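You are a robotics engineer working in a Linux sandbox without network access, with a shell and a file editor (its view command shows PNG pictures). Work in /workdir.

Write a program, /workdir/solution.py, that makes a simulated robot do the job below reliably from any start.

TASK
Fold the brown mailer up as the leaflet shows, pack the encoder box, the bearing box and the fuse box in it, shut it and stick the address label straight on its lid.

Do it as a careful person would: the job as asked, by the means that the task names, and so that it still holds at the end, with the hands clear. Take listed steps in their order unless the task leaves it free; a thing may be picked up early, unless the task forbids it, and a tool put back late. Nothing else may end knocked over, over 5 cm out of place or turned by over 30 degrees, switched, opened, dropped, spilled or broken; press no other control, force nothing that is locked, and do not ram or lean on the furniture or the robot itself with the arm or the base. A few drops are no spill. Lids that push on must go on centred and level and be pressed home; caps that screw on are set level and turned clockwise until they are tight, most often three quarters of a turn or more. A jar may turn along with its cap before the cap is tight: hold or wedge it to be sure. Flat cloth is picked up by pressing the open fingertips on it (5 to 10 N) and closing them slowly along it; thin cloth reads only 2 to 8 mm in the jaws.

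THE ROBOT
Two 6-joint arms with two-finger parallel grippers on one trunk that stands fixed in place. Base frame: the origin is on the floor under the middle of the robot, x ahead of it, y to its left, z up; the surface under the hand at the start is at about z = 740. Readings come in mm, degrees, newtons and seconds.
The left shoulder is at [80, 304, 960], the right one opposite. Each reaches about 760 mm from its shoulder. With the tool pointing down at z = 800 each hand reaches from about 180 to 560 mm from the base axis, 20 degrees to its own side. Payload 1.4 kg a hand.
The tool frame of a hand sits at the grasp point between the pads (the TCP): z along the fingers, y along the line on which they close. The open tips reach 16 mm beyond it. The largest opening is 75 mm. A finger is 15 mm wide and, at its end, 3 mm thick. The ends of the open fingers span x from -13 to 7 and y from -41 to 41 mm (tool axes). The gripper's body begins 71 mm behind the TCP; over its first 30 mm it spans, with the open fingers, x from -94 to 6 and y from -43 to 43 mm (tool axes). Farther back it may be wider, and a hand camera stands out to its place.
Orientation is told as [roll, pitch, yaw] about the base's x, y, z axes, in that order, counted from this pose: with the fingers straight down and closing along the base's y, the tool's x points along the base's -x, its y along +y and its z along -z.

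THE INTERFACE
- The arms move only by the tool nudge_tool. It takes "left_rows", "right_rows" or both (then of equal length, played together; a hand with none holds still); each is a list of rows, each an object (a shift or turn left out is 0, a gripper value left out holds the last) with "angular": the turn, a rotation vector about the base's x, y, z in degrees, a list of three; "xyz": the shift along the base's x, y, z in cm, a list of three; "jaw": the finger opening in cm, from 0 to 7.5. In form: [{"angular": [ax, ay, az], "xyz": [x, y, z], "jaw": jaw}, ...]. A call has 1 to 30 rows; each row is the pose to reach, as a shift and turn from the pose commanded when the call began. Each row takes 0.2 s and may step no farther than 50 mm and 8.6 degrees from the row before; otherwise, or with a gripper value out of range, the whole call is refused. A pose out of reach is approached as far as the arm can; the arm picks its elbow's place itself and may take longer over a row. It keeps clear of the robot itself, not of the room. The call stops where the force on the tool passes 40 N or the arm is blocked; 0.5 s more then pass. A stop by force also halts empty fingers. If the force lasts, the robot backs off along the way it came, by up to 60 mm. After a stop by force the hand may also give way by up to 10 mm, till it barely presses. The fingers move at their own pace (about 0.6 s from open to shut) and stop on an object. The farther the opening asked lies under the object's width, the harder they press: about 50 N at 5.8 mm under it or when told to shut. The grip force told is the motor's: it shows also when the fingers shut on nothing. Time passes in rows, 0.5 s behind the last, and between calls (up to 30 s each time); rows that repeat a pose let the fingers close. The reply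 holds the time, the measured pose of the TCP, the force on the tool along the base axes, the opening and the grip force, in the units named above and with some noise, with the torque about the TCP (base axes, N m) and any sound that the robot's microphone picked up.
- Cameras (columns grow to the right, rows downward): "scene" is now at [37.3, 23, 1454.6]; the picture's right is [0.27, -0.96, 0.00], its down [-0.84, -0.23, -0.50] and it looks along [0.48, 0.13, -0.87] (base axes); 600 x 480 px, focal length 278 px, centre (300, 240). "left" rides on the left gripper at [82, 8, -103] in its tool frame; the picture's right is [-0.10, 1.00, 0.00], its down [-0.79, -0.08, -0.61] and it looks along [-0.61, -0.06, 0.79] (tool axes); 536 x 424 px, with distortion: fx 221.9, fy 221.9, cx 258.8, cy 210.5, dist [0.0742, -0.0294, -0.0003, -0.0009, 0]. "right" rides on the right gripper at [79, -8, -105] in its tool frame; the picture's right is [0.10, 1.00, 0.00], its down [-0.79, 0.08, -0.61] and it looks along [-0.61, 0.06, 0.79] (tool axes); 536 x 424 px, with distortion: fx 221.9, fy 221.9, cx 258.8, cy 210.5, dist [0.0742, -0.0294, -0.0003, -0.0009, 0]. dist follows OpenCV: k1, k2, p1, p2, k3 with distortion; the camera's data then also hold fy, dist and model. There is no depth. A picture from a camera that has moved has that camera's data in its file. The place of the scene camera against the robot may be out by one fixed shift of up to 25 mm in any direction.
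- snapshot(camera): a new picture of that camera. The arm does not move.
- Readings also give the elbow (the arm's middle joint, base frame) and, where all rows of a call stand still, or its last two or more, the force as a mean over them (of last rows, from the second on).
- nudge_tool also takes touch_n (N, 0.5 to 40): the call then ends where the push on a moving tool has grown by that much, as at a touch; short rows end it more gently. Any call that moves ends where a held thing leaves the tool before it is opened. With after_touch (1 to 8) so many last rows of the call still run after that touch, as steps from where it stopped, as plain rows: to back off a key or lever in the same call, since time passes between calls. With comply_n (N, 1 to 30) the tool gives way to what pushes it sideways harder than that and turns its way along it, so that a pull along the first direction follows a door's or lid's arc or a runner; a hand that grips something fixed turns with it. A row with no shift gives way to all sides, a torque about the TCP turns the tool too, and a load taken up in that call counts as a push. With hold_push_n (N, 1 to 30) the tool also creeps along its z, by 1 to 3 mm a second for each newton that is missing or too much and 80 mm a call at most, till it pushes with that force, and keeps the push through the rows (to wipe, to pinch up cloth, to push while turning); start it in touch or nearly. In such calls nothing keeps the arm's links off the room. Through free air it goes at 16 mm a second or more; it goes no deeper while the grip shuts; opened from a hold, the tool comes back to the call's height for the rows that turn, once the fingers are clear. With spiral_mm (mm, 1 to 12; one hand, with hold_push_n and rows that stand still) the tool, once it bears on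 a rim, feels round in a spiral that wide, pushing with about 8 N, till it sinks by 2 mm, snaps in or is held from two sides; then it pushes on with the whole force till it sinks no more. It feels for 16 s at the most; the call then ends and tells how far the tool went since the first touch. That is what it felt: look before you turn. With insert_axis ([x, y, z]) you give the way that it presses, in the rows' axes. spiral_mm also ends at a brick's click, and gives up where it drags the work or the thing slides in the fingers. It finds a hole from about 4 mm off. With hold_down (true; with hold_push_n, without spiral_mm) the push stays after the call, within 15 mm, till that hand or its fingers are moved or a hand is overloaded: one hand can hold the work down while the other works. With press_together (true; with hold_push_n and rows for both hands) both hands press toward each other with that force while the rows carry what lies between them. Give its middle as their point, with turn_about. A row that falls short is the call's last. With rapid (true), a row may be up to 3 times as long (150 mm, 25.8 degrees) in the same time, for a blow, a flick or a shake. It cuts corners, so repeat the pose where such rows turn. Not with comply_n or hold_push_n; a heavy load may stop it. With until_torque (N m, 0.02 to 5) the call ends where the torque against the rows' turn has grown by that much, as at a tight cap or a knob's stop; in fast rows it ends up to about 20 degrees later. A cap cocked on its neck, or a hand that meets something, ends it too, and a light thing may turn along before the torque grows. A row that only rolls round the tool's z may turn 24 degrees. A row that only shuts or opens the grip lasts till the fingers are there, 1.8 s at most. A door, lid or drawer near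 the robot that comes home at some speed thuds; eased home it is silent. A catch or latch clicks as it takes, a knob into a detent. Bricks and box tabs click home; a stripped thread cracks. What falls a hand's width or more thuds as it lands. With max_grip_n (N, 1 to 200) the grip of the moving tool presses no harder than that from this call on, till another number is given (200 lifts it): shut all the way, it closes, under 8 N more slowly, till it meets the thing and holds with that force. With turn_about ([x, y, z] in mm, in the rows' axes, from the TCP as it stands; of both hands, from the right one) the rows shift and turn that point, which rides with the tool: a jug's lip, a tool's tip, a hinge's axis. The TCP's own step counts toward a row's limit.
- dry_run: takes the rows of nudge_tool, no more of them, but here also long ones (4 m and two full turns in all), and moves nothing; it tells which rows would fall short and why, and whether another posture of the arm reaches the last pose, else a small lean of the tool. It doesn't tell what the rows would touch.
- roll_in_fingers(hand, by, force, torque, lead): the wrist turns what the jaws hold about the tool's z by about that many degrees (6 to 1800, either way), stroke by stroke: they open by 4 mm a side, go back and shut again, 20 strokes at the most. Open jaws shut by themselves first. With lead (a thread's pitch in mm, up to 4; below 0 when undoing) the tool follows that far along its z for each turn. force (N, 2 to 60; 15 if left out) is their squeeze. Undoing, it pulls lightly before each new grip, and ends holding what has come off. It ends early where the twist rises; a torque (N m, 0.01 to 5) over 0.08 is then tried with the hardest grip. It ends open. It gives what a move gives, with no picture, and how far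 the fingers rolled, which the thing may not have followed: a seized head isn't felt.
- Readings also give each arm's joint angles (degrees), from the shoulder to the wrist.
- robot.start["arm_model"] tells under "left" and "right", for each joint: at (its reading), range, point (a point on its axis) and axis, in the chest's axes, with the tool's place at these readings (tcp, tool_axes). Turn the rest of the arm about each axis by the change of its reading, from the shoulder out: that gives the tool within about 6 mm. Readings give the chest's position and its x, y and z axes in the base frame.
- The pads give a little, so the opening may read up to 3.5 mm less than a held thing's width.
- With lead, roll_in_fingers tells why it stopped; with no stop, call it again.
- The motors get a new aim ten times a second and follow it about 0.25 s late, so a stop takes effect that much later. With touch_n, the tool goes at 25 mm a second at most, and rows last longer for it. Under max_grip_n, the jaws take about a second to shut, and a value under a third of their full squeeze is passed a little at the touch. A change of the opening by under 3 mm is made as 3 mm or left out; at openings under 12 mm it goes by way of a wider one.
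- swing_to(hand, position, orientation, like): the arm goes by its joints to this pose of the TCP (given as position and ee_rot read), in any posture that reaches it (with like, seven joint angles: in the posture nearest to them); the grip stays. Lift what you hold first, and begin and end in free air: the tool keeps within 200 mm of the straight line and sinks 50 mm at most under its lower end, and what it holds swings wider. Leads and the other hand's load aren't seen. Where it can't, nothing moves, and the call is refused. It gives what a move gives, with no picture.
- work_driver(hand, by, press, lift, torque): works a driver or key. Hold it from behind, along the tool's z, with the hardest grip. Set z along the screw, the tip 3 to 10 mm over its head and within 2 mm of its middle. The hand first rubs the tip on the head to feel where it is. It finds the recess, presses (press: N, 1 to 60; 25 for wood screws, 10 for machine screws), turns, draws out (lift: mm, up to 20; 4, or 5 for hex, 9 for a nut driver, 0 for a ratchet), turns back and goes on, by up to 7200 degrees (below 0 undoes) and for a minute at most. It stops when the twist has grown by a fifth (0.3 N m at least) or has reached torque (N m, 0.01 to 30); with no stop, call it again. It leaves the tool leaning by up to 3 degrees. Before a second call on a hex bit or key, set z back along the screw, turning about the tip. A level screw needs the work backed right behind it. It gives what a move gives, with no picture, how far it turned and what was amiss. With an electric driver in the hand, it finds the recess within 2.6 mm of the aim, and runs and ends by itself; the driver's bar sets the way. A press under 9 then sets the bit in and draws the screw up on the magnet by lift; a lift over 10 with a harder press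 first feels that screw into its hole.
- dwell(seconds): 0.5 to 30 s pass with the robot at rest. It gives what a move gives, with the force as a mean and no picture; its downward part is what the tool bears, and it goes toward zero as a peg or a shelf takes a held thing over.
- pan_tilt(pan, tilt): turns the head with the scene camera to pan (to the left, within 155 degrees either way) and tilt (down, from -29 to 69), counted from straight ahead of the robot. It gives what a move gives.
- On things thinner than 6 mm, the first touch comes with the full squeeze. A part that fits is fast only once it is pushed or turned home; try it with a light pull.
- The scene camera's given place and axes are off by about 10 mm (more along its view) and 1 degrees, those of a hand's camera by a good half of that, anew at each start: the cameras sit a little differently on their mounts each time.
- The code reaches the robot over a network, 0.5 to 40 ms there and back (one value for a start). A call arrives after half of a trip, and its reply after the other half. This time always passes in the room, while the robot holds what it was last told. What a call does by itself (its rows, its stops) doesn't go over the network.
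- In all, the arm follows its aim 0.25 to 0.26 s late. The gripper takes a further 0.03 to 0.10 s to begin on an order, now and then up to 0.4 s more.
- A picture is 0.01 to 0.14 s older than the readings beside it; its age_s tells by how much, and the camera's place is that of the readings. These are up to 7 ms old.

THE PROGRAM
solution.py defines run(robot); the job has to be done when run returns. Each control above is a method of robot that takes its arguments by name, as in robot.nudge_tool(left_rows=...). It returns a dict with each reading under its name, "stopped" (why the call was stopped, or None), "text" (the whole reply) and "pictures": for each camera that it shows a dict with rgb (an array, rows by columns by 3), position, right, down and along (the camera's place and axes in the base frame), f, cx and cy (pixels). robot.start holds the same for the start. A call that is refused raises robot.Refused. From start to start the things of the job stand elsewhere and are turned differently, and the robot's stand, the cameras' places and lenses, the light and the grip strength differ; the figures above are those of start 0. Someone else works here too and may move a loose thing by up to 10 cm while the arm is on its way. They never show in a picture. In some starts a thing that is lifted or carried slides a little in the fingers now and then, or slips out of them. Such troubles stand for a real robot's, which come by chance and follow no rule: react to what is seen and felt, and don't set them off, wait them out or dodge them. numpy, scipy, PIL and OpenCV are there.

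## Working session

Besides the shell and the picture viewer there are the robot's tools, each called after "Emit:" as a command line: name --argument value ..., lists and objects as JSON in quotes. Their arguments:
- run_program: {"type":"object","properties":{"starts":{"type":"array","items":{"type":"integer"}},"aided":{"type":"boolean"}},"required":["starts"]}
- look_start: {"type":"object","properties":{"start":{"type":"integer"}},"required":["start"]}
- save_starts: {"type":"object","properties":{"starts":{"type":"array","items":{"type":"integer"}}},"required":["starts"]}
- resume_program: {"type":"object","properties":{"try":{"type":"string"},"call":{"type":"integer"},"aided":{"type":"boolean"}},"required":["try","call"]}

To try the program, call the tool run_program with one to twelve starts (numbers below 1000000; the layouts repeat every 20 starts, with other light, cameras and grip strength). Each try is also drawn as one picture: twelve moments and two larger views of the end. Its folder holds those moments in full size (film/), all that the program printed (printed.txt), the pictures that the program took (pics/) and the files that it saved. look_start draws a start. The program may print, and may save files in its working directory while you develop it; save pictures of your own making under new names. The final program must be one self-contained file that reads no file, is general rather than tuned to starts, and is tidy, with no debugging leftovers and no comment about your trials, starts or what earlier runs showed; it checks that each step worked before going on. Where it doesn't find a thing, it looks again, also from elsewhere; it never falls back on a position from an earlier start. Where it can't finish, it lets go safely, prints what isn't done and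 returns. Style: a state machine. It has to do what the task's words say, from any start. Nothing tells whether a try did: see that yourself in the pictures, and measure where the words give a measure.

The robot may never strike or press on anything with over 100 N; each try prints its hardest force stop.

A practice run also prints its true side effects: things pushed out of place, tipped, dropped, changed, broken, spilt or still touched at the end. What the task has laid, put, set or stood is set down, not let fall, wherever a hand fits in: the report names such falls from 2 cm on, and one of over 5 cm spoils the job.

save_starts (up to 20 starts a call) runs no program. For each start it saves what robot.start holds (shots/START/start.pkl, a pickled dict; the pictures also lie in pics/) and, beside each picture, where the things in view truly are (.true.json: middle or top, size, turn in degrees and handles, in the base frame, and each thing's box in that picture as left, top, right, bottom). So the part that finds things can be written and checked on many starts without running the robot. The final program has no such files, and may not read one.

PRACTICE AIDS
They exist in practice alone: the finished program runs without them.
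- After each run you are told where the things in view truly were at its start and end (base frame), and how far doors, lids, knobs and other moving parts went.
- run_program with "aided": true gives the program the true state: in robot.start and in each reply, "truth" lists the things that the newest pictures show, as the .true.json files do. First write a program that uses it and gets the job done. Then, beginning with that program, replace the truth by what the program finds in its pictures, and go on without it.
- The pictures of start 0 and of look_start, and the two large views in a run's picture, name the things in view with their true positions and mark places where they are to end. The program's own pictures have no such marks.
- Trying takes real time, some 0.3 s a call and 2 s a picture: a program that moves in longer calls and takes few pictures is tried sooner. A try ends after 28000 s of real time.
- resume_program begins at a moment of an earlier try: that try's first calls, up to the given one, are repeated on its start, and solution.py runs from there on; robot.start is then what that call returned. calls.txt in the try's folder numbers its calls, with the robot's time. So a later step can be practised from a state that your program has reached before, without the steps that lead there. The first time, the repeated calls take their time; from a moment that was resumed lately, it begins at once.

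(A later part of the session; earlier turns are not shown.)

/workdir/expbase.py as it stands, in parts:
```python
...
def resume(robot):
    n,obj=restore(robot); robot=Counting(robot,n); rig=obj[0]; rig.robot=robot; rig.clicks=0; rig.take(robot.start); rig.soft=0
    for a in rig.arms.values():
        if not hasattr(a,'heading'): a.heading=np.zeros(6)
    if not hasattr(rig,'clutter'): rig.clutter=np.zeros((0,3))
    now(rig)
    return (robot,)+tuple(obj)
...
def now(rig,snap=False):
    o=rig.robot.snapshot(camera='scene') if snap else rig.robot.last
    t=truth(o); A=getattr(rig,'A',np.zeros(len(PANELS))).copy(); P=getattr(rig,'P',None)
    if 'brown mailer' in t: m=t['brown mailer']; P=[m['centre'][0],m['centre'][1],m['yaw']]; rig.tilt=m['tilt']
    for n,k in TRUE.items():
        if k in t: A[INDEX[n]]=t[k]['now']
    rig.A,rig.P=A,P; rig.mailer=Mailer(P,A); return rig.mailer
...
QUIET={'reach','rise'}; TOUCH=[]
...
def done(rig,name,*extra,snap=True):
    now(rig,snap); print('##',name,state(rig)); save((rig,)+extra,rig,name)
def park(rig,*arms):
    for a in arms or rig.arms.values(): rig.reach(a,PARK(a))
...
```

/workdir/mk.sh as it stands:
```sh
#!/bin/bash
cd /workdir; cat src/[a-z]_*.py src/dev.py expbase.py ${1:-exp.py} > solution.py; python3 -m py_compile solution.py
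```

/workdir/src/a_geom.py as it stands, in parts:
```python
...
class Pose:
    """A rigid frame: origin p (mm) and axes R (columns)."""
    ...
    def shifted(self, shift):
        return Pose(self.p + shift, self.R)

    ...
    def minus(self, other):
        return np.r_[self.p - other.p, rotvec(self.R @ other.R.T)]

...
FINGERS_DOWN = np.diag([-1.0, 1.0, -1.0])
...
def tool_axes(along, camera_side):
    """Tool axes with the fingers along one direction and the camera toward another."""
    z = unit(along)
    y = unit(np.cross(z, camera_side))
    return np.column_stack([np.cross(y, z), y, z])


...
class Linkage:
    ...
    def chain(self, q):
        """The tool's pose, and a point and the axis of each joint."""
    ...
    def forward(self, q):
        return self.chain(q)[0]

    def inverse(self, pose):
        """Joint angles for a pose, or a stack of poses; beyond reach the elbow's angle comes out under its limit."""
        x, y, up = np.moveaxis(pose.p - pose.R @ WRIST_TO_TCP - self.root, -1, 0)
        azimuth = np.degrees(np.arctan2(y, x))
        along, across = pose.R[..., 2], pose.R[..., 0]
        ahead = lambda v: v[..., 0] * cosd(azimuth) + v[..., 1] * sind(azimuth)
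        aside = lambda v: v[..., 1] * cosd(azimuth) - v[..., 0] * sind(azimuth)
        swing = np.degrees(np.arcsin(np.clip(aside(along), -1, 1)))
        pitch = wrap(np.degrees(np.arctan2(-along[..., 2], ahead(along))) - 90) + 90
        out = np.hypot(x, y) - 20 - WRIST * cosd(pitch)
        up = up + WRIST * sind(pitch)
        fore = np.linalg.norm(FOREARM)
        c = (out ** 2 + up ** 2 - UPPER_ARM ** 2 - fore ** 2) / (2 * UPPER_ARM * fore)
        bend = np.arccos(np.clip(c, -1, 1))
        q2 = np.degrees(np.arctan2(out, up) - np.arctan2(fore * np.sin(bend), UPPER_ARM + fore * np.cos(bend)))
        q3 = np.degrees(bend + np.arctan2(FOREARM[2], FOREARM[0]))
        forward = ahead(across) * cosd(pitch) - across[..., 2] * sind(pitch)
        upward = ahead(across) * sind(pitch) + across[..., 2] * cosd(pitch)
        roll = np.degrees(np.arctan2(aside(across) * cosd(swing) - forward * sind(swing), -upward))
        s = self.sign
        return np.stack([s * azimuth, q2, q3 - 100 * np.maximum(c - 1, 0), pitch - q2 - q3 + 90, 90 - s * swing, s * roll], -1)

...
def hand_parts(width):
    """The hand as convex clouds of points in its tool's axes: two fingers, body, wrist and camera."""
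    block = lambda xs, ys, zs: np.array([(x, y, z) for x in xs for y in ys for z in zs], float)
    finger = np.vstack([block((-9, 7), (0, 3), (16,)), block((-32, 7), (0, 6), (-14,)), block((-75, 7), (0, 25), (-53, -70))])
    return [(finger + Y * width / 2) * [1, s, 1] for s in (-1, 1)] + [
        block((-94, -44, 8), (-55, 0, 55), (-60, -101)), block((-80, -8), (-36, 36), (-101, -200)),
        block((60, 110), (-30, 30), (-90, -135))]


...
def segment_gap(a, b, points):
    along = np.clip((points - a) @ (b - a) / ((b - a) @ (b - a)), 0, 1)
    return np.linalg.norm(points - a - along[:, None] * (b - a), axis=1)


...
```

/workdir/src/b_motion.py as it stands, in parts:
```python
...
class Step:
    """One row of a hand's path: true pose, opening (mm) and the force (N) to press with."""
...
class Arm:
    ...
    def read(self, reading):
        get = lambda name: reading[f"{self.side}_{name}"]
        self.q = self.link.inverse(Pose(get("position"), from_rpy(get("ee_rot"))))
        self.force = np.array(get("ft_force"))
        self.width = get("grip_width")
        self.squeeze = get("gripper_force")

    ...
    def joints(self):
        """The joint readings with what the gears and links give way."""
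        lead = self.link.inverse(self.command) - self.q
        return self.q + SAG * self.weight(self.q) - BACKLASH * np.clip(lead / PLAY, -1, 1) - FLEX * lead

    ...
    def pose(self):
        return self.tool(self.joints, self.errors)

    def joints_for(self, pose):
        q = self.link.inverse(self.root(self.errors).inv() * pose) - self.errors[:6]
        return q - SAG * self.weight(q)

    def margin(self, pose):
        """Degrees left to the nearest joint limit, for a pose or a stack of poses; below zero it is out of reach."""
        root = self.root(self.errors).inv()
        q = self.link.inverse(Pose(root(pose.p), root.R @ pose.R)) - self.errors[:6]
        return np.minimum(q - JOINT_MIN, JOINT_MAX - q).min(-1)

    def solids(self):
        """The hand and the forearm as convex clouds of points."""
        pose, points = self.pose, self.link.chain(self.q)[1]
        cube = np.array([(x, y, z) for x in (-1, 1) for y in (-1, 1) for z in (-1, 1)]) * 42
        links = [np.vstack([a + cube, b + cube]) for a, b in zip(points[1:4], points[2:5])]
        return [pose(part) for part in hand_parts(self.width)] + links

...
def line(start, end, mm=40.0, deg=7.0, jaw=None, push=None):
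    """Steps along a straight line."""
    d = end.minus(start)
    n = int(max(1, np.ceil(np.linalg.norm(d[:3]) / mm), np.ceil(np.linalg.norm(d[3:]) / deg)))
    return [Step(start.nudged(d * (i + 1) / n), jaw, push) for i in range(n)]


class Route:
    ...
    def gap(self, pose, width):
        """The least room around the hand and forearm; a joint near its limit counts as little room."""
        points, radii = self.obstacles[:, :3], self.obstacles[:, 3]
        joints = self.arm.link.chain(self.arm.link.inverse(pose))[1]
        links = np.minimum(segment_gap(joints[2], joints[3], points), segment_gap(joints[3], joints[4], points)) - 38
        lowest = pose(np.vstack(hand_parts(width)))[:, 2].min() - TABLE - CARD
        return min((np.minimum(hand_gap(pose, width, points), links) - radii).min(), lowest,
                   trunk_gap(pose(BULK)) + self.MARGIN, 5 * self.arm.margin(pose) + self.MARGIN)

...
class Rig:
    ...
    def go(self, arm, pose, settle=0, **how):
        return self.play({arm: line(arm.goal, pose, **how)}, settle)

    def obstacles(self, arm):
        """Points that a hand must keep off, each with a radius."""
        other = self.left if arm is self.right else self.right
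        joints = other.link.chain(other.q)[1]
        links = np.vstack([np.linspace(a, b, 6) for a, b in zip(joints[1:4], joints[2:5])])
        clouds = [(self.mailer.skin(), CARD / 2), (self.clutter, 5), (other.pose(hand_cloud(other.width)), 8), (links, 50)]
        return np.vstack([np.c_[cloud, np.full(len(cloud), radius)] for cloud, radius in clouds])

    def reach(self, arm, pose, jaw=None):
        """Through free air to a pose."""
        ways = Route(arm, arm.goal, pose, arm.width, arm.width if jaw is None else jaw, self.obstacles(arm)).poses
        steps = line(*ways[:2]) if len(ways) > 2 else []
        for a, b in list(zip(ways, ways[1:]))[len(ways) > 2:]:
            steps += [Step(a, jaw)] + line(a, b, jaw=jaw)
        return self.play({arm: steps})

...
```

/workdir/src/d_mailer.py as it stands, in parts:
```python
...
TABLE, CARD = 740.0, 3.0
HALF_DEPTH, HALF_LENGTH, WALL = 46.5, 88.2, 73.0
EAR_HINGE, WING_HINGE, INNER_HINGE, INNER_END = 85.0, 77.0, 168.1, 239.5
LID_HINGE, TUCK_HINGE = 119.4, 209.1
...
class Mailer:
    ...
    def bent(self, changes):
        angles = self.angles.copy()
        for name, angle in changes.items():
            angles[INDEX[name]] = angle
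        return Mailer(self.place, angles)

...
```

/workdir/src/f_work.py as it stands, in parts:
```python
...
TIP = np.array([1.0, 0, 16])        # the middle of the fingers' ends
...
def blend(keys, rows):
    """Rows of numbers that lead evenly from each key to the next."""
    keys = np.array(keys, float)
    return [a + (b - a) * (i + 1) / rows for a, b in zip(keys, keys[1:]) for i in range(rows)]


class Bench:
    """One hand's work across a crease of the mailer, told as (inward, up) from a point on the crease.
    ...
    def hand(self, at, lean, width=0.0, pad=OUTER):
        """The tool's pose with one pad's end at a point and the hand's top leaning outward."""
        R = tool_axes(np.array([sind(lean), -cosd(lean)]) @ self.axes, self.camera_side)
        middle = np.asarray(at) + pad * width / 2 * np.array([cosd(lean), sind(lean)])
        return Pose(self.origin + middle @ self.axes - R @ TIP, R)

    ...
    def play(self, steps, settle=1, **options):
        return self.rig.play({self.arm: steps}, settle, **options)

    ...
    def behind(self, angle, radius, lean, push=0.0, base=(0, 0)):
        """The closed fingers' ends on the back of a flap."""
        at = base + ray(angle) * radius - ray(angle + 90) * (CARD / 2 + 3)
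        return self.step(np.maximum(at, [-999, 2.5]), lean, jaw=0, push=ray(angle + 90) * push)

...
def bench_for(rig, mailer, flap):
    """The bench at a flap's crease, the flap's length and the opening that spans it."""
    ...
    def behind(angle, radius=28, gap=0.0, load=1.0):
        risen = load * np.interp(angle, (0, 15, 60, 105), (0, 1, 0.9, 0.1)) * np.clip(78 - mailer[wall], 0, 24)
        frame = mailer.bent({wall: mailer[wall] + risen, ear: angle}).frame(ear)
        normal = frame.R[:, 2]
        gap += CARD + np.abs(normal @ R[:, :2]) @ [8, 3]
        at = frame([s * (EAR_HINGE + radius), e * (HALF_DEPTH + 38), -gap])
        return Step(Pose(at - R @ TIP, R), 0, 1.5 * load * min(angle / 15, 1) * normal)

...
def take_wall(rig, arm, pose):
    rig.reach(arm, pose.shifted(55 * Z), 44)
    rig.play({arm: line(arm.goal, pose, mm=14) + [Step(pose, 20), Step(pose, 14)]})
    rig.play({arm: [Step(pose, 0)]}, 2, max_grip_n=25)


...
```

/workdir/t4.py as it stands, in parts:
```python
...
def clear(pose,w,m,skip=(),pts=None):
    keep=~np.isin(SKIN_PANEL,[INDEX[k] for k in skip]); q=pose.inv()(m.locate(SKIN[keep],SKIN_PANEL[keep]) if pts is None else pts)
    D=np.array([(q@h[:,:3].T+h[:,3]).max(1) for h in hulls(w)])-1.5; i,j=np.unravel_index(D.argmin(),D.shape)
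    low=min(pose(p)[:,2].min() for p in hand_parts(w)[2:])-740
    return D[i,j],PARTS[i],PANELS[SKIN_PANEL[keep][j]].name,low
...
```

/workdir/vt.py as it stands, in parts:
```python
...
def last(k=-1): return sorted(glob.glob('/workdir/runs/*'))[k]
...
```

```bash
cd /workdir && sed -i 's/block((-94, -44, 8), (-55, 0, 55), (-60, -101))/block((-94, -44, 8), (-44, 0, 44), (-60, -101))/' src/a_geom.py && cat > exp.py <<'EOF'
def main(robot):
    robot,rig,*_=resume(robot); L,R=rig.left,rig.right
    m=now(rig); b=Bench(rig,m,(-30,HALF_DEPTH),Y,-X); f=bench_for(rig,m,('wall',-1))[0]
    rig.play({L:line(L.goal,b.behind(90,54,45).pose,mm=12),R:line(R.goal,f.behind(78,56,42).pose,mm=12)},1)
    for N in (4,7,10): rig.play({L:[b.behind(90,54,45,N)]*2,R:[f.behind(86,56,42,N)]*2},1); print(L.force,R.force)
    rig.play({L:[b.behind(90,54,45),b.behind(75,60,45),b.behind(55,75,45)],R:[f.behind(90,56,42),f.behind(75,60,42),f.behind(55,75,42)]},2)
    park(rig); done(rig,'formed'); m=now(rig); TOUCH.append(1)
    for w in (58,):
        P=lambda z,v=0:m.pose*Pose(np.array([-30,v,z])-FINGERS_DOWN@TIP,FINGERS_DOWN)
        rig.reach(L,P(100),w)
        for z in (80,60,45,35,25,18,12,6,1): rig.go(L,P(z),1,mm=10)
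        rig.go(L,P(100),1,mm=15)
    done(rig,'x')
EOF
./mk.sh
```

```text
(no output)
```

Emit:
resume_program --try "117_start4" --call 246 --aided true

```text
start 4: the program ran to its end; ended at 471 s after 20 calls; force stops 0; side effects: none; picture: runs/118_start4/film.png
truly, at the start (base frame, mm): brown mailer middle [381.0, 39.0, 741.0], turned -94.0 degrees; encoder box middle [578.0, 373.0, 748.0], turned 28.0 degrees; brown mailer inside top [385.0, 39.0, 743.0], turned -94.0 degrees; bearing box middle [576.0, 457.0, 748.0], turned 180.0 degrees; fuse box middle [517.0, 258.0, 748.0], turned -120.0 degrees; address label middle [377.0, -287.0, 815.0], turned -67.0 degrees; label feeder middle [420.0, -268.0, 777.0], turned -67.0 degrees; brown mailer right inner wall middle [368.0, -165.0, 741.0], turned to -0.0 degrees (shut 90.0, open 0.0); brown mailer right wall top middle [371.0, -126.0, 741.0], turned to -0.0 degrees (shut 90.0, open 0.0); brown mailer right outer wall middle [373.0, -86.0, 741.0], turned to -0.0 degrees (shut 90.0, open 0.0); brown mailer right front ear middle [293.0, -61.0, 741.0], turned to -0.0 degrees (shut 90.0, open 0.0); brown mailer right back ear middle [456.0, -71.0, 741.0], turned to 0.0 degrees (shut 90.0, open 0.0); brown mailer left inner wall middle [394.0, 242.0, 741.0], turned to -0.0 degrees (shut 90.0, open 0.0); brown mailer right lid wing middle [537.0, -74.0, 741.0], turned to 0.0 degrees (shut 90.0, open 0.0)
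truly, at the end (base frame, mm): brown mailer middle [391.0, -50.0, 741.0], turned -3.0 degrees; encoder box middle [578.0, 373.0, 748.0], turned 28.0 degrees; brown mailer inside top [391.0, -46.0, 743.0], turned -3.0 degrees; bearing box middle [576.0, 457.0, 748.0], turned 180.0 degrees; fuse box middle [293.0, 559.0, 748.0], turned -154.0 degrees; address label middle [377.0, -287.0, 815.0], turned -67.0 degrees; brown mailer lid middle [393.0, -7.0, 859.0], turned to 2.7 degrees (shut 90.0, open 0.0); brown mailer left lid wing middle [290.0, -2.0, 858.0], turned to 0.2 degrees (shut 90.0, open 0.0); brown mailer back wall middle [394.0, -4.0, 778.0], turned to 91.0 degrees (shut 90.0, open 0.0); brown mailer left wall top middle [306.0, -45.0, 815.0], turned to 86.2 degrees (shut 90.0, open 0.0); brown mailer tuck flap middle [393.0, -23.0, 934.0], turned to 19.8 degrees (shut 90.0, open 0.0); brown mailer left back ear middle [307.0, -20.0, 776.0], turned to 89.4 degrees (shut 90.0, open 0.0); brown mailer left inner wall middle [310.0, -45.0, 779.0], turned to 93.2 degrees (shut 90.0, open 0.0); brown mailer left outer wall middle [303.0, -45.0, 778.0], turned to 89.6 degrees (shut 90.0, open 0.0); brown mailer left front ear middle [305.0, -71.0, 776.0], turned to 89.4 degrees (shut 90.0, open 0.0); brown mailer right lid wing middle [497.0, -13.0, 858.0], turned to 0.3 degrees (shut 90.0, open 0.0)
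truly, parts that move: brown mailer right inner wall turns from 90 (shut) to 0 (open) degrees: -0 at the start, -0 to 91.8 on the way, 91.7 at the end; brown mailer right wall top turns from 90 (shut) to 0 (open) degrees: -0 at the start, -0 to 87.7 on the way, 87.7 at the end; brown mailer right outer wall turns from 90 (shut) to 0 (open) degrees: -0 at the start, -0 to 88.2 on the way, 88.2 at the end; brown mailer right front ear turns from 90 (shut) to 0 (open) degrees: -0 at the start, -0 to 89.4 on the way, 89.4 at the end; brown mailer right back ear turns from 90 (shut) to 0 (open) degrees: 0 at the start, 0 to 89.4 on the way, 89.4 at the end; brown mailer left inner wall turns from 90 (shut) to 0 (open) degrees: -0 at the start, -0 to 95.1 on the way, 93.2 at the end; brown mailer right lid wing turns from 90 (shut) to 0 (open) degrees: 0 at the start, 0 to 0.3 on the way, 0.3 at the end; brown mailer tuck flap turns from 90 (shut) to 0 (open) degrees: 19.6 at the start, 19.5 to 19.8 on the way, 19.8 at the end
restored /workdir/runs/117_start4/ck_246_formed.pkl 0.5
[247] main: l[-30.5  50.5  52.2] e[-0.5 -0.5 -0.3] w0 r[-32.2 -62.3  51.3] e[-2.1  0.4 -1. ] w0 M[375.  56.   2.] 
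[248] main: l[-29.8  48.4  51.8] e[-0.5  0.8 -0.7] w0 r[-31.5 -59.3  53.1] e[-0.5 -0.9 -0.9] w0 M[375.  60.   3.] t1 
[ 2.4  1.9 -1.8] [-2.5 -5.2  0.4]
[249] main: l[-30.8  50.8  53.3] e[-1.6 -0.7  0.7] w0 r[-28.9 -44.1  62.1] e[2.  9.7 7.6] w0 M[375.  56.   3.] t2 F=91
[-0.1  4.  -1.7] [-2.7 -3.9  0.8]
[250] main: l[-30.9  50.8  53.3] e[-1.7 -0.7  0.7] w0 r[-28.6 -44.   62.4] e[2.3 9.9 7.9] w0 M[375.  56.   3.] t2 
[ 0.7  4.9 -1.5] [ 1.  -4.7 -0.1]
[251] main: l[-30.5  92.6  55.9] e[-0.4  1.3 -1.3] w0 r[-29.1 -96.8  56.8] e[ 1.  -1.6 -0.6] w0 M[375.  58.   2.] 
## formed M[375.  58.   2.] F=91 B=91 Lid=2 T=20 Lo=90 Lt=86 Li=93 Lfe=89 Lbe=89 Ro=88 Rt=88 Ri=92 Rfe=89 Rbe=89
== checkpoint formed: call 254 t=457.1
[256] main: l[-41.5  95.2  78. ] e[-1.8 -0.3 -2. ] w58 M[388. -37.   2.] Lid=3 |l f-:Lid-1@[3,-55,-54] f-:T-0@[6,-55,-67] |r 
[257] main: l[-39.6  97.1  58.3] e[ 0.  -0.3 -1.6] w58 M[388. -39.   2.]  |l f-:Lid-0@[-76,-55,-53] |r 
[258] main: l[-39.8  98.3  44. ] e[-0.2 -0.1 -1. ] w58 M[388. -40.   2.]  |l f-:Lid-0@[-76,-55,-53] |r 
[259] main: l[-40.1  99.3  34.6] e[ 0.4 -0.2 -0.4] w58 M[389. -41.   2.]  |l f-:Lid1@[9,-56,-52] |r 
[260] main: l[-41.2  98.8  24.4] e[ 1.  -0.9 -0.5] w58 M[389. -42.   1.] Lid=4 |l f-:Lid0@[8,-55,-52] |r 
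[261] main: l[-43.7 100.   17.3] e[ 1.2 -0.9 -0.7] w58 M[390. -44.   0.]  |l f-:Lid1@[7,-56,-54] |r 
[262] main: l[-46.  100.9  11.8] e[ 1.6 -1.2 -0.2] w58 M[391. -46.  -1.]  |l f-:Lid1@[5,-57,-55] |r 
[263] main: l[-50.1 103.1   3.6] e[-0.5 -0.2 -2.4] w58 M[391. -48.  -2.]  |l  |r 
[264] main: l[-49.9 102.7   2. ] e[ 1.5 -1.6  1. ] w58 M[391. -50.  -3.]  |l f-:B2@[10,-57,-53] f-:Lid2@[10,-57,-53] |r 
[265] main: l[-53.5 104.9 100.1] e[-1.9  0.3  0.1] w58 M[391. -50.  -3.] Lid=3 |l  |r 
## x M[391. -50.  -3.] F=91 B=91 Lid=3 T=20 Lo=90 Lt=86 Li=93 Lfe=89 Lbe=89 Ro=88 Rt=88 Ri=92 Rfe=89 Rbe=89
== checkpoint x: call 266 t=471.3
```

```bash
cd /workdir && cat >> src/f_work.py <<'EOF'


def front_grip(aside=-45):
    """The tool's pose, in the mailer's frame, with the fingers on either side of the upright front wall."""
    return Pose([aside, -HALF_DEPTH, 45] - FINGERS_DOWN @ TIP, FINGERS_DOWN)


def leaning(mailer, back, outward=0.0):
    """Tool axes with the hand's top leaning toward the mailer's back and right, and the camera toward its left."""
    return mailer.pose.R @ tool_axes(-np.array([np.tan(np.radians(outward)), np.tan(np.radians(back)), 1]), -X)


def touch_pose(frame, point, R, face=-1, gap=0.0):
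    """The tool's pose with the closed fingers' ends on a panel's outer (-1) or inner (1) face."""
    gap += CARD / 2 + np.abs(frame.R[:, 2] @ R[:, :2]) @ [8, 3]
    return Pose(frame([*point, face * gap - CARD / 2]) - R @ TIP, R)


def open_lid(rig, mailer, most=-75):
    """Hooks the tuck flap and bends the lid back, so that it stays clear of the packing hand."""
    def hook(angle, lean, gap=0.0):
        frame = mailer.bent({"lid": angle, "tuck": mailer["tuck"] + (angle - mailer["lid"]) / 6}).frame("tuck")
        return Step(touch_pose(frame, (0, TUCK_HINGE + 40), leaning(mailer, lean), 1, gap), 0)

    start = hook(mailer["lid"], 10, 22).pose
    rig.reach(rig.left, start.shifted(45 * Z), 0)
    rig.play({rig.left: line(rig.left.goal, start, mm=15) + [hook(a, 10) for a in np.linspace(mailer["lid"], most, 14)]}, 1)
    rig.play({rig.left: [hook(a, 10) for a in np.linspace(most, -15, 8)]})
    rig.go(rig.left, rig.left.goal.shifted(50 * Z))


def fold_wing(rig, mailer, s):
    lid = mailer["lid"]

    def behind(angle, give, radius, back, outward, gap=0.0):
        frame = mailer.bent({"lid": lid + give, ("wing", s): angle}).frame(("wing", s))
        return Step(touch_pose(frame, (s * (WING_HINGE + radius), LID_HINGE + 48), leaning(mailer, back, s * outward), -1, gap), 0)

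    out = 25 if s < 0 else 5
    keys = [(0, 0, 48, 42, out / 2, 20), (0, 4, 48, 42, out / 2, 0), (45, 14, 48, 32, out, 0), (90, 5, 48, 15, out, 0),
            (135, -12, 45, 0, out / 2, 0), (178, -28, 42, 0, 0, 0)]
    start = behind(*keys[0]).pose
    rig.reach(rig.left, start.shifted(-45 * start.R[:, 2]), 0)
    rig.go(rig.left, start, mm=15)
    for k in range(5): rig.play({rig.left: [behind(*row) for row in blend(keys[k:k+2], 4)]}, 1)
    rig.play({rig.left: [behind(*row) for row in blend([keys[-1], keys[-2], keys[-3], (70, 0, 55, 15, out, 5)], 3)]}, 1)
    rig.go(rig.left, rig.left.goal.shifted(50 * Z))
EOF
cat > exp.py <<'EOF'
def main(robot):
    robot,rig,*_=resume(robot); L,R=rig.left,rig.right
    m=now(rig); TOUCH.append(1)
    take_wall(rig,R,m.pose*front_grip()); rig.play({R:[Step(R.pose,push=-Z*8)]},1)
    open_lid(rig,now(rig))
    done(rig,'lidback')
    fold_wing(rig,now(rig),-1)
    done(rig,'w1')
EOF
./mk.sh
```

```text
(no output)
```

Emit:
resume_program --try "118_start4" --call 254 --aided true

```text
start 4: the program ran to its end; ended at 467 s after 5 calls; force stops 0; side effects: parcel front is still touched; parcel flap is still touched; picture: runs/119_start4/film.png
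truly, at the start (base frame, mm): brown mailer middle [381.0, 39.0, 741.0], turned -94.0 degrees; encoder box middle [578.0, 373.0, 748.0], turned 28.0 degrees; brown mailer inside top [385.0, 39.0, 743.0], turned -94.0 degrees; bearing box middle [576.0, 457.0, 748.0], turned 180.0 degrees; fuse box middle [517.0, 258.0, 748.0], turned -120.0 degrees; address label middle [377.0, -287.0, 815.0], turned -67.0 degrees; label feeder middle [420.0, -268.0, 777.0], turned -67.0 degrees; brown mailer right inner wall middle [368.0, -165.0, 741.0], turned to -0.0 degrees (shut 90.0, open 0.0); brown mailer right wall top middle [371.0, -126.0, 741.0], turned to -0.0 degrees (shut 90.0, open 0.0); brown mailer right outer wall middle [373.0, -86.0, 741.0], turned to -0.0 degrees (shut 90.0, open 0.0); brown mailer right front ear middle [293.0, -61.0, 741.0], turned to -0.0 degrees (shut 90.0, open 0.0); brown mailer right back ear middle [456.0, -71.0, 741.0], turned to 0.0 degrees (shut 90.0, open 0.0); brown mailer left inner wall middle [394.0, 242.0, 741.0], turned to -0.0 degrees (shut 90.0, open 0.0); brown mailer right lid wing middle [537.0, -74.0, 741.0], turned to 0.0 degrees (shut 90.0, open 0.0)
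truly, at the end (base frame, mm): brown mailer middle [379.0, 68.0, 741.0], turned 2.0 degrees; encoder box middle [578.0, 373.0, 748.0], turned 28.0 degrees; brown mailer inside top [379.0, 72.0, 743.0], turned 2.0 degrees; bearing box middle [576.0, 457.0, 748.0], turned 180.0 degrees; brown mailer tuck flap middle [377.0, 96.0, 932.0], turned to 32.0 degrees (shut 90.0, open 0.0); brown mailer front wall middle [381.0, 21.0, 778.0], turned to 88.7 degrees (shut 90.0, open 0.0); brown mailer left front ear middle [295.0, 37.0, 777.0], turned to 89.4 degrees (shut 90.0, open 0.0); brown mailer left wall top middle [294.0, 64.0, 815.0], turned to 86.4 degrees (shut 90.0, open 0.0); brown mailer left inner wall middle [297.0, 64.0, 779.0], turned to 93.0 degrees (shut 90.0, open 0.0); brown mailer left outer wall middle [290.0, 64.0, 778.0], turned to 89.6 degrees (shut 90.0, open 0.0); brown mailer left back ear middle [293.0, 90.0, 776.0], turned to 89.4 degrees (shut 90.0, open 0.0); brown mailer back wall middle [377.0, 114.0, 778.0], turned to 89.9 degrees (shut 90.0, open 0.0); brown mailer lid middle [377.0, 114.0, 859.0], turned to 0.7 degrees (shut 90.0, open 0.0); brown mailer left lid wing middle [273.0, 109.0, 858.0], turned to 0.2 degrees (shut 90.0, open 0.0); brown mailer right wall top middle [464.0, 72.0, 815.0], turned to 87.8 degrees (shut 90.0, open 0.0); brown mailer right inner wall middle [460.0, 71.0, 779.0], turned to 91.6 degrees (shut 90.0, open 0.0)
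truly, parts that move: brown mailer right inner wall turns from 90 (shut) to 0 (open) degrees: -0 at the start, -0 to 91.8 on the way, 91.6 at the end; brown mailer right wall top turns from 90 (shut) to 0 (open) degrees: -0 at the start, -0 to 87.8 on the way, 87.8 at the end; brown mailer right outer wall turns from 90 (shut) to 0 (open) degrees: -0 at the start, -0 to -0 on the way, -0 at the end; brown mailer right front ear turns from 90 (shut) to 0 (open) degrees: -0 at the start, -0 to 89.4 on the way, 89.4 at the end; brown mailer right back ear turns from 90 (shut) to 0 (open) degrees: 0 at the start, 0 to 0 on the way, 0 at the end; brown mailer left inner wall turns from 90 (shut) to 0 (open) degrees: -0 at the start, -0 to 93.2 on the way, 93 at the end; brown mailer right lid wing turns from 90 (shut) to 0 (open) degrees: 0 at the start, 0 to 0.3 on the way, 0.3 at the end; brown mailer front wall turns from 90 (shut) to 0 (open) degrees: 78.2 at the start, 78.2 to 91 on the way, 88.7 at the end
restored /workdir/runs/118_start4/ck_254_formed.pkl 0.6
[256] take_wall: r[-39.4 -34.4  57.7] e[ 5.8  9.7 12.7] w14 M[375.  57.   3.] t5  |l  |r f-:F-5@[3,-10,2]
[257] take_wall: r[-44.  -46.2  56.1] e[ 4.8  9.6 11.1] w3 M[379.  68.   2.] F=89 B=90 |l  |r f-:F-2@[-10,-2,11] f+:F1@[10,-1,1]
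[258] main: r[-43.6 -45.9  55.6] e[ 0.4  0.3 -0.5] w3 M[379.  68.   2.] Lid=1 |l  |r f-:F-2@[0,-2,16] f+:F2@[10,-2,0]
call cut short: None ['left hand out of reach, approached as far as the arm can: row 8 (row 8: the arm would meet the other arm; short by 29.0 mm and 1.0 degrees)']
[259] reach: l[ -5.4  31.  226.3] e[0. 0. 0.] w0 M[379.  68.   2.] T=32 |l  |r 
aborted
```

```bash
cd /workdir && tail -12 runs/119_start4/calls.txt | cut -c1-400; ls runs/119_start4/pics | tail; python3 vt.py 119 253 260 3 0.8
```

```text
248 448.2 s nudge_tool
249 449.4 s nudge_tool
250 450.5 s nudge_tool
251 452.3 s nudge_tool
252 454.7 s nudge_tool
253 457.1 s nudge_tool
254 457.1 s snapshot
255 460.2 s nudge_tool
256 461.9 s nudge_tool
257 463.6 s nudge_tool
258 464.6 s nudge_tool
259 466.8 s nudge_tool
319_scene.json
319_scene.png
0Traceback (most recent call last):
  File "/workdir/vt.py", line 22, in <module>
    print(len(fs)); sheet([pic(f) for f in fs],int(a[4]) if len(a)>4 else 3,scale=float(a[5]) if len(a)>5 else .8)
                    ~~~~~^^^^^^^^^^^^^^^^^^^^^^^^^^^^^^^^^^^^^^^^^^^^^^^^^^^^^^^^^^^^^^^^^^^^^^^^^^^^^^^^^^^^^^^^^
  File "/workdir/vt.py", line 7, in sheet
    h=max(i.shape[0] for i in ims); w=max(i.shape[1] for i in ims)
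ValueError: max() iterable argument is empty
```

View /workdir/v/a.png

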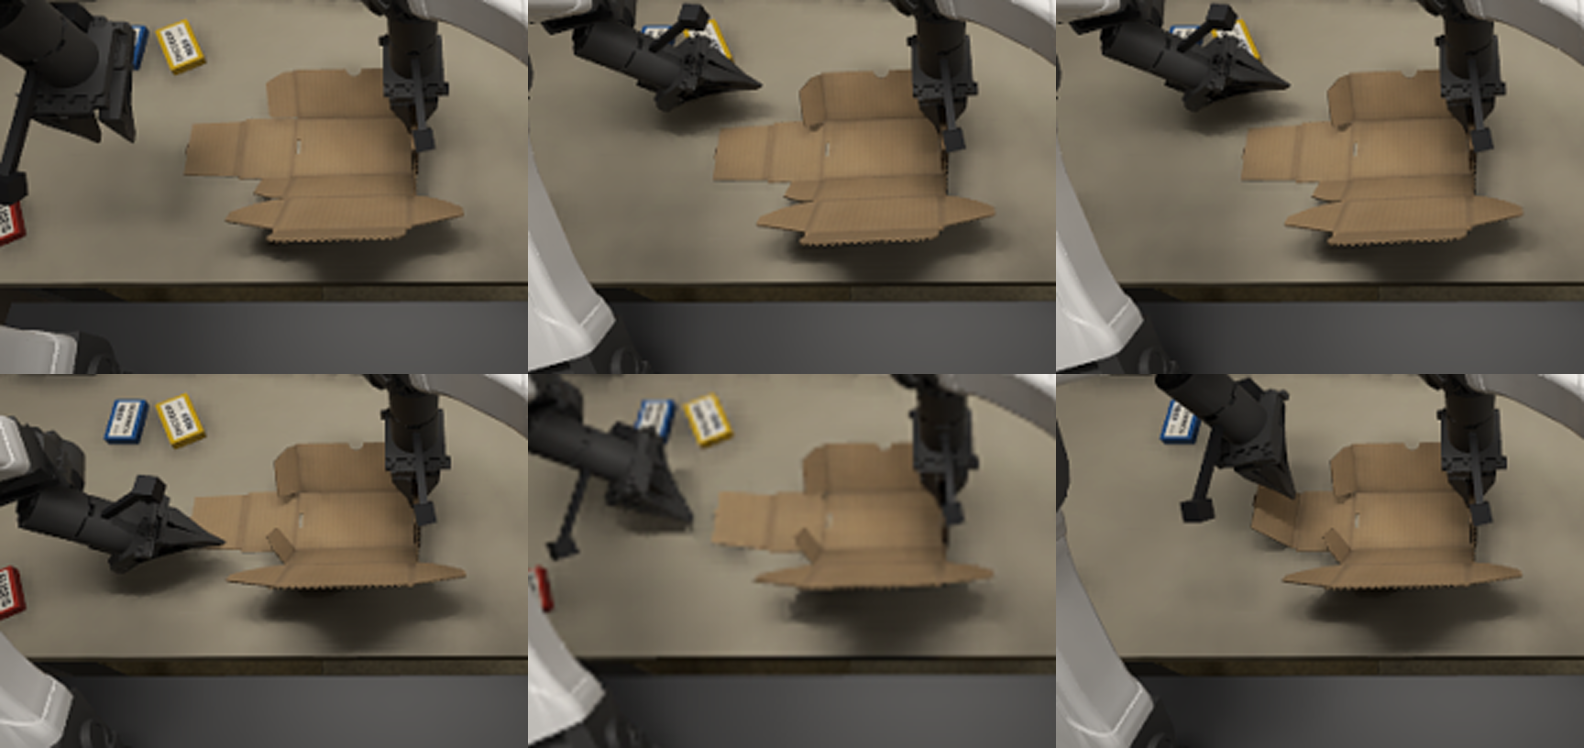

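```bash
cd /workdir && cat > exp.py <<'EOF'
def main(robot):
    robot,rig,*_=resume(robot); L,R=rig.left,rig.right
    m=now(rig); TOUCH.append(1); QUIET.clear()
    print(R.pose.minus(R.goal), R.command.minus(R.link.forward(R.q)))
    P=m.pose*front_grip()
    rig.reach(R,P.shifted(55*Z),44); print(robot.last['text'][:900]); print(R.margin(P),R.joints_for(P))
    for z in (40,25,10,0): rig.go(R,P.shifted(z*Z),1); print(R.force,R.command.minus(R.link.forward(R.q)))
    done(rig,'x')
EOF
./mk.sh
```

```text
(no output)
```

Emit:
resume_program --try "118_start4" --call 254 --aided true

```text
start 4: the program ran to its end; ended at 464 s after 6 calls; force stops 0; side effects: parcel flap is still touched; picture: runs/120_start4/film.png
truly, at the start (base frame, mm): brown mailer middle [381.0, 39.0, 741.0], turned -94.0 degrees; encoder box middle [578.0, 373.0, 748.0], turned 28.0 degrees; brown mailer inside top [385.0, 39.0, 743.0], turned -94.0 degrees; bearing box middle [576.0, 457.0, 748.0], turned 180.0 degrees; fuse box middle [517.0, 258.0, 748.0], turned -120.0 degrees; address label middle [377.0, -287.0, 815.0], turned -67.0 degrees; label feeder middle [420.0, -268.0, 777.0], turned -67.0 degrees; brown mailer right inner wall middle [368.0, -165.0, 741.0], turned to -0.0 degrees (shut 90.0, open 0.0); brown mailer right wall top middle [371.0, -126.0, 741.0], turned to -0.0 degrees (shut 90.0, open 0.0); brown mailer right outer wall middle [373.0, -86.0, 741.0], turned to -0.0 degrees (shut 90.0, open 0.0); brown mailer right front ear middle [293.0, -61.0, 741.0], turned to -0.0 degrees (shut 90.0, open 0.0); brown mailer right back ear middle [456.0, -71.0, 741.0], turned to 0.0 degrees (shut 90.0, open 0.0); brown mailer left inner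 wall middle [394.0, 242.0, 741.0], turned to -0.0 degrees (shut 90.0, open 0.0); brown mailer right lid wing middle [537.0, -74.0, 741.0], turned to 0.0 degrees (shut 90.0, open 0.0)
truly, at the end (base frame, mm): brown mailer middle [375.0, 57.0, 746.0], turned 3.0 degrees; encoder box middle [578.0, 373.0, 748.0], turned 28.0 degrees; brown mailer inside top [375.0, 61.0, 747.0], turned 3.0 degrees; bearing box middle [576.0, 457.0, 748.0], turned 180.0 degrees; fuse box middle [293.0, 559.0, 748.0], turned -154.0 degrees; brown mailer front wall middle [378.0, 15.0, 786.0], turned to 91.0 degrees (shut 90.0, open 0.0); brown mailer left wall top middle [291.0, 59.0, 820.0], turned to 86.2 degrees (shut 90.0, open 0.0); brown mailer left inner wall middle [294.0, 56.0, 785.0], turned to 93.2 degrees (shut 90.0, open 0.0); brown mailer left outer wall middle [287.0, 56.0, 783.0], turned to 89.6 degrees (shut 90.0, open 0.0); brown mailer left back ear middle [289.0, 81.0, 779.0], turned to 89.4 degrees (shut 90.0, open 0.0); brown mailer back wall middle [373.0, 106.0, 779.0], turned to 90.9 degrees (shut 90.0, open 0.0); brown mailer lid middle [374.0, 109.0, 860.0], turned to 2.8 degrees (shut 90.0, open 0.0); brown mailer left lid wing middle [271.0, 104.0, 860.0], turned to 0.2 degrees (shut 90.0, open 0.0); brown mailer right inner wall middle [457.0, 64.0, 783.0], turned to 91.8 degrees (shut 90.0, open 0.0); brown mailer right outer wall middle [464.0, 65.0, 782.0], turned to 89.6 degrees (shut 90.0, open 0.0); brown mailer tuck flap middle [375.0, 93.0, 933.0], turned to 31.4 degrees (shut 90.0, open 0.0)
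truly, parts that move: brown mailer right inner wall turns from 90 (shut) to 0 (open) degrees: -0 at the start, -0 to 91.8 on the way, 91.8 at the end; brown mailer right wall top turns from 90 (shut) to 0 (open) degrees: -0 at the start, -0 to 87.7 on the way, 87.7 at the end; brown mailer right outer wall turns from 90 (shut) to 0 (open) degrees: -0 at the start, -0 to 89.6 on the way, 89.6 at the end; brown mailer right front ear turns from 90 (shut) to 0 (open) degrees: -0 at the start, -0 to -0 on the way, -0 at the end; brown mailer right back ear turns from 90 (shut) to 0 (open) degrees: 0 at the start, 0 to 0 on the way, 0 at the end; brown mailer left inner wall turns from 90 (shut) to 0 (open) degrees: -0 at the start, -0 to 93.2 on the way, 93.2 at the end; brown mailer right lid wing turns from 90 (shut) to 0 (open) degrees: 0 at the start, 0 to 0.3 on the way, 0.3 at the end; brown mailer lid turns from 90 (shut) to 0 (open) degrees: 1.7 at the start, 1.7 to 2.8 on the way, 2.8 at the end
restored /workdir/runs/118_start4/ck_254_formed.pkl 0.6
[ 1.7  1.8 -0.8  0.5 -0.6 -0.8] [-2.2 -7.3 11.  -1.9 -0.4  0.8]
[255] reach: r[-45.7 -41.   95.7] e[-0.9  5.3 -4.3] w44 M[375.  58.   2.]  |l  |r 
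clock: 459.9
left_position: [326.7, 328.7, 931.3]
left_ee_rot: [-1.1, -6.5, 1.8]
left_ft_force: [-0.3, -1.5, -2.9]
left_ft_torque: [-0.09, -0.03, 0.01]
left_grip_width: 0.0
left_gripper_force: 45.7
left_joint angles: [-6.4, 3.8, 0.0, 111.0, 58.8, 88.4, -4.5]
left_elbow: [97.0, 304.1, 1223.0]
right_position: [324.4, 33.4, 861.3]
right_ee_rot: [4.8, -4.3, 2.3]
right_ft_force: [-3.9, -4.3, -0.5]
right_ft_torque: [-0.03, -0.11, 0.06]
right_grip_width: 43.6
right_gripper_force: 0.0
right_joint angles: [47.3, 38.4, 0.0, 79.9, 55.2, 89.7, 44.8]
right_elbow: [185.0, -164.9, 1167.0]
right joints allow a turn about the tool's z of: [70.0, -170.0]
chest position: [0.1, 0.0, 960.1]
chest axes: [[1.0, 0.0, 0.0], [0.0, 1.0, 0.0], [0.0, 0.0, 1.0]]
head pan, tilt: [0.5, 63.4]
41.42316628970598 [46.7 42.4 85.3 46.5 89.7 45.2]
[256] main: r[-47.5 -46.9  82.9] e[-2.5 -0.3 -2.1] w44 M[375.  58.   2.]  |l  |r 
[-0.7  0.4  1.6] [  1.5  -1.3 -11.2  -0.    1.1  -1.1]
[257] main: r[-46.6 -46.2  68.7] e[-1.5  0.3 -1.3] w44 M[375.  58.   2.]  |l  |r 
[-0.6 -0.5  1.8] [ -0.2  -3.3 -12.1  -0.2   0.9   0.4]
[258] main: r[-40.5 -38.   61.5] e[4.8 6.3 6.5] w44 M[375.  57.   3.] t1 T=22 |l  |r 
[-0.1 -0.1  2.7] [ -6.5  -9.3 -20.3  -2.    2.2   0.2]
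[259] main: r[-36.6 -34.5  55.3] e[ 8.5  9.6 10.3] w44 M[375.  57.   3.] t5 Lid=3 Ro=90 |l  |r 
[-0.7 -0.6  3.4] [-10.1 -12.6 -24.4  -3.    3.1   0.1]
## x M[375.  57.   3.] t5 F=91 B=91 Lid=3 T=22 Lo=90 Lt=86 Li=93 Lfe=89 Lbe=89 Ro=90 Rt=88 Ri=92 Rfe=89 Rbe=89
== checkpoint x: call 260 t=463.7
```

```bash
cd /workdir && python3 - <<'EOF'
s=open('src/f_work.py').read()
a=s.index('def front_grip'); b=s.index('def leaning')
s=s[:a]+s[b:]
a=s.index('def open_lid')
s=s[:a]+'''def press_wall(rig, mailer, s, force=12):
    """The right hand holds the box down by the top of a side wall."""
    R = leaning(mailer, -38)
    pose = Pose(mailer.pose([s * 85, -22, WALL + 2]) - R @ TIP, R)
    rig.reach(rig.right, pose.shifted(Z * 25), 0)
    steps = line(pose.shifted(Z * 25), pose.shifted(-3 * Z), mm=8)
    rig.play({rig.right: steps + [Step(steps[-1].pose, push=-Z * force * k) for k in (0.5, 1)]}, 1)


def let_go(rig, arm, height=30):
    pose = arm.pose
    rig.play({arm: [Step(pose)] + line(pose, pose.shifted(Z * height))})


'''+s[a:]
open('src/f_work.py','w').write(s)
s=open('src/b_motion.py').read()
s=s.replace('''        joints = self.arm.link.chain(self.arm.link.inverse(pose))[1]
        links = np.minimum(segment_gap(joints[2], joints[3], points), segment_gap(joints[3], joints[4], points)) - 38
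''','''        spine = self.arm.link.spine(self.arm.link.inverse(pose))[1:]
        links = np.min([segment_gap(a, b, points) for a, b in zip(spine, spine[1:])], 0) - 36
''')
s=s.replace('''        joints = other.link.chain(other.q)[1]
        links = np.vstack([np.linspace(a, b, 6) for a, b in zip(joints[1:4], joints[2:5])])
''','''        spine = other.link.spine(other.q)
        links = np.vstack([np.linspace(a, b, 6) for a, b in zip(spine, spine[1:])])
''')
s=s.replace('''        pose, points = self.pose, self.link.chain(self.q)[1]
''','''        pose, spine = self.pose, self.link.spine(self.q)
''').replace("for a, b in zip(points[1:4], points[2:5])]","for a, b in zip(spine, spine[1:])]")
open('src/b_motion.py','w').write(s)
s=open('src/a_geom.py').read()
s=s.replace('''    def inverse(self, pose):''','''    def spine(self, q):
        """Points along the arm from the shoulder to the end of the wrist's motor."""
        _, points, axes = self.chain(q)
        return np.vstack([points[1:5], points[4] - 45 * self.sign * axes[4]])

    def inverse(self, pose):''')
open('src/a_geom.py','w').write(s)
EOF
cat > exp.py <<'EOF'
def main(robot):
    robot,rig,*_=resume(robot); L,R=rig.left,rig.right
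    m=now(rig); TOUCH.append(1)
    press_wall(rig,m,-1)
    open_lid(rig,now(rig))
    done(rig,'lidback')
    fold_wing(rig,now(rig),-1)
    done(rig,'w1')
EOF
./mk.sh
```

```text
(no output)
```

Emit:
resume_program --try "118_start4" --call 254 --aided true

```text
start 4: the program ran to its end; ended at 488 s after 17 calls; force stops 0; side effects: parcel left roll is still touched; picture: runs/121_start4/film.png
truly, at the start (base frame, mm): brown mailer middle [381.0, 39.0, 741.0], turned -94.0 degrees; encoder box middle [578.0, 373.0, 748.0], turned 28.0 degrees; brown mailer inside top [385.0, 39.0, 743.0], turned -94.0 degrees; bearing box middle [576.0, 457.0, 748.0], turned 180.0 degrees; fuse box middle [517.0, 258.0, 748.0], turned -120.0 degrees; address label middle [377.0, -287.0, 815.0], turned -67.0 degrees; label feeder middle [420.0, -268.0, 777.0], turned -67.0 degrees; brown mailer right inner wall middle [368.0, -165.0, 741.0], turned to -0.0 degrees (shut 90.0, open 0.0); brown mailer right wall top middle [371.0, -126.0, 741.0], turned to -0.0 degrees (shut 90.0, open 0.0); brown mailer right outer wall middle [373.0, -86.0, 741.0], turned to -0.0 degrees (shut 90.0, open 0.0); brown mailer right front ear middle [293.0, -61.0, 741.0], turned to -0.0 degrees (shut 90.0, open 0.0); brown mailer right back ear middle [456.0, -71.0, 741.0], turned to 0.0 degrees (shut 90.0, open 0.0); brown mailer left inner wall middle [394.0, 242.0, 741.0], turned to -0.0 degrees (shut 90.0, open 0.0); brown mailer right lid wing middle [537.0, -74.0, 741.0], turned to 0.0 degrees (shut 90.0, open 0.0)
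truly, at the end (base frame, mm): brown mailer middle [374.0, 58.0, 742.0], turned 3.0 degrees; encoder box middle [578.0, 373.0, 748.0], turned 28.0 degrees; brown mailer inside top [374.0, 62.0, 744.0], turned 3.0 degrees; bearing box middle [576.0, 457.0, 748.0], turned 180.0 degrees; fuse box middle [293.0, 559.0, 748.0], turned -154.0 degrees; address label middle [377.0, -287.0, 815.0], turned -67.0 degrees; brown mailer left wall top middle [288.0, 54.0, 814.0], turned to 93.6 degrees (shut 90.0, open 0.0); brown mailer left front ear middle [290.0, 28.0, 776.0], turned to 89.4 degrees (shut 90.0, open 0.0); brown mailer left outer wall middle [285.0, 54.0, 778.0], turned to 89.6 degrees (shut 90.0, open 0.0); brown mailer left back ear middle [287.0, 79.0, 776.0], turned to 89.4 degrees (shut 90.0, open 0.0); brown mailer left lid wing middle [267.0, 102.0, 858.0], turned to 1.1 degrees (shut 90.0, open 0.0); brown mailer front wall middle [376.0, 12.0, 778.0], turned to 90.6 degrees (shut 90.0, open 0.0); brown mailer tuck flap middle [370.0, 103.0, 936.0], turned to 20.0 degrees (shut 90.0, open 0.0); brown mailer lid middle [370.0, 108.0, 860.0], turned to -6.4 degrees (shut 90.0, open 0.0); brown mailer back wall middle [371.0, 104.0, 779.0], turned to 91.0 degrees (shut 90.0, open 0.0); brown mailer right wall top middle [459.0, 63.0, 816.0], turned to 88.0 degrees (shut 90.0, open 0.0)
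truly, parts that move: brown mailer right inner wall turns from 90 (shut) to 0 (open) degrees: -0 at the start, -0 to 91.8 on the way, 91.4 at the end; brown mailer right wall top turns from 90 (shut) to 0 (open) degrees: -0 at the start, -0 to 88 on the way, 88 at the end; brown mailer right outer wall turns from 90 (shut) to 0 (open) degrees: -0 at the start, -0 to -0 on the way, -0 at the end; brown mailer right front ear turns from 90 (shut) to 0 (open) degrees: -0 at the start, -0 to -0 on the way, -0 at the end; brown mailer right back ear turns from 90 (shut) to 0 (open) degrees: 0 at the start, 0 to 0 on the way, 0 at the end; brown mailer left inner wall turns from 90 (shut) to 0 (open) degrees: -0 at the start, -0 to -0 on the way, -0 at the end; brown mailer right lid wing turns from 90 (shut) to 0 (open) degrees: 0 at the start, 0 to 0.3 on the way, 0.3 at the end; brown mailer lid turns from 90 (shut) to 0 (open) degrees: 1.7 at the start, -68 to 6.7 on the way, -6.4 at the end
restored /workdir/runs/118_start4/ck_254_formed.pkl 0.6
[256] press_wall: r[-90.7 -20.6  73.7] e[-5.5  1.4  1.7] w0 M[375.  58.   2.] Lt=92 |l  |r f-:Lo-1@[-1,-2,17] f-:Lt-1@[-1,-2,17] f-:Li-1@[-8,-4,16] f+:Lo1@[-1,-2,17] f+:Lt0@[-8,-2,18] f+:Li0@[-8,-2,18]
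[258] open_lid: l[ -0.8 163.6 116.4] e[-0.8 -3.3  1.9] w0 M[375.  58.   2.] B=86 Lid=-68 T=7 |l f-:T1@[-7,2,19] f+:T1@[-12,6,16] |r 
[259] open_lid: l[ -1.7  60.4 197.7] e[-1.6 -0.1 -0.5] w0 M[375.  58.   2.] B=89 Lid=-34 T=14 |l  |r 
OUT OF REACH open_lid left 0.3 [ 373.8  121.4 1006.9] [21.1 29.1 62.8 87.7 79.5 25.3]
[260] open_lid: l[  8.5  55.5 249.5] e[ 7.8 -4.7  1.3] w0 M[375.  58.   2.]  |l  |r 
## lidback M[375.  58.   2.] F=91 B=89 Lid=-34 T=14 Lo=90 Lt=92 Li=93 Lfe=89 Lbe=89 Ro=88 Rt=88 Ri=92 Rfe=89 Rbe=89
== checkpoint lidback: call 261 t=472.6
[263] fold_wing: l[-129.9   96.1   96.1] e[-4.6  0.8 -0.6] w0 M[375.  58.   2.]  |l  |r 
[264] fold_wing: l[-123.9   75.8  110.8] e[ 0.9 -0.4  0.6] w0 M[375.  58.   2.] Lid=-32 T=16 |l f-:T0@[-62,-22,-39] f-:Lw-4@[-24,-7,-5] f+:Lw1@[1,-3,19] body:T-8@[-76,-37,-67] |r 
[265] fold_wing: l[-124.5   44.   120. ] e[-7.2  5.2 -5.9] w0 M[375.  58.   2.] B=91 Lid=-9 Lw=14 |l f-:Lw-1@[-7,-3,16] f+:Lw1@[-7,-3,16] |r 
[266] fold_wing: l[-93.5  39.  130.5] e[-7.2  8.6 -6.2] w0 M[375.  58.   2.] Lid=7 Lw=5 |l f-:Lid1@[-19,-8,8] f-:Lw-1@[5,-4,14] f+:Lw1@[7,-2,18] |r 
[267] fold_wing: l[-60.6  55.9 137.5] e[-9.7 -2.2  6.2] w0 M[375.  57.   2.] Lid=-3 T=29 Lw=1 |l f-:Lid-5@[3,-7,-9] f-:T-5@[2,-7,-8] body:T-5@[-22,-37,-63] |r 
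[268] fold_wing: l[-37.7  92.8  95.3] e[-2.5  3.2 -2.1] w0 M[375.  57.   2.] Lid=-5 T=20 |l body:T-3@[-88,-42,-62] |r 
[269] fold_wing: l[-110.7   46.   135.2] e[-2.6  6.9 -2. ] w0 M[374.  58.   3.] t1 Lid=1 Lt=94 Lw=3 |l f-:Lw-0@[7,-6,10] |r 
[270] fold_wing: l[-101.6   35.   193.5] e[ 5.9 -3.4  5.8] w0 M[374.  58.   3.] t1 Lid=-6 Lw=1 |l  |r 
## w1 M[374.  58.   3.] t1 F=91 B=91 Lid=-6 T=20 Lo=90 Lt=94 Li=93 Lfe=89 Lbe=89 Lw=1 Ro=88 Rt=88 Ri=91 Rfe=89 Rbe=89
== checkpoint w1: call 271 t=488.0
```

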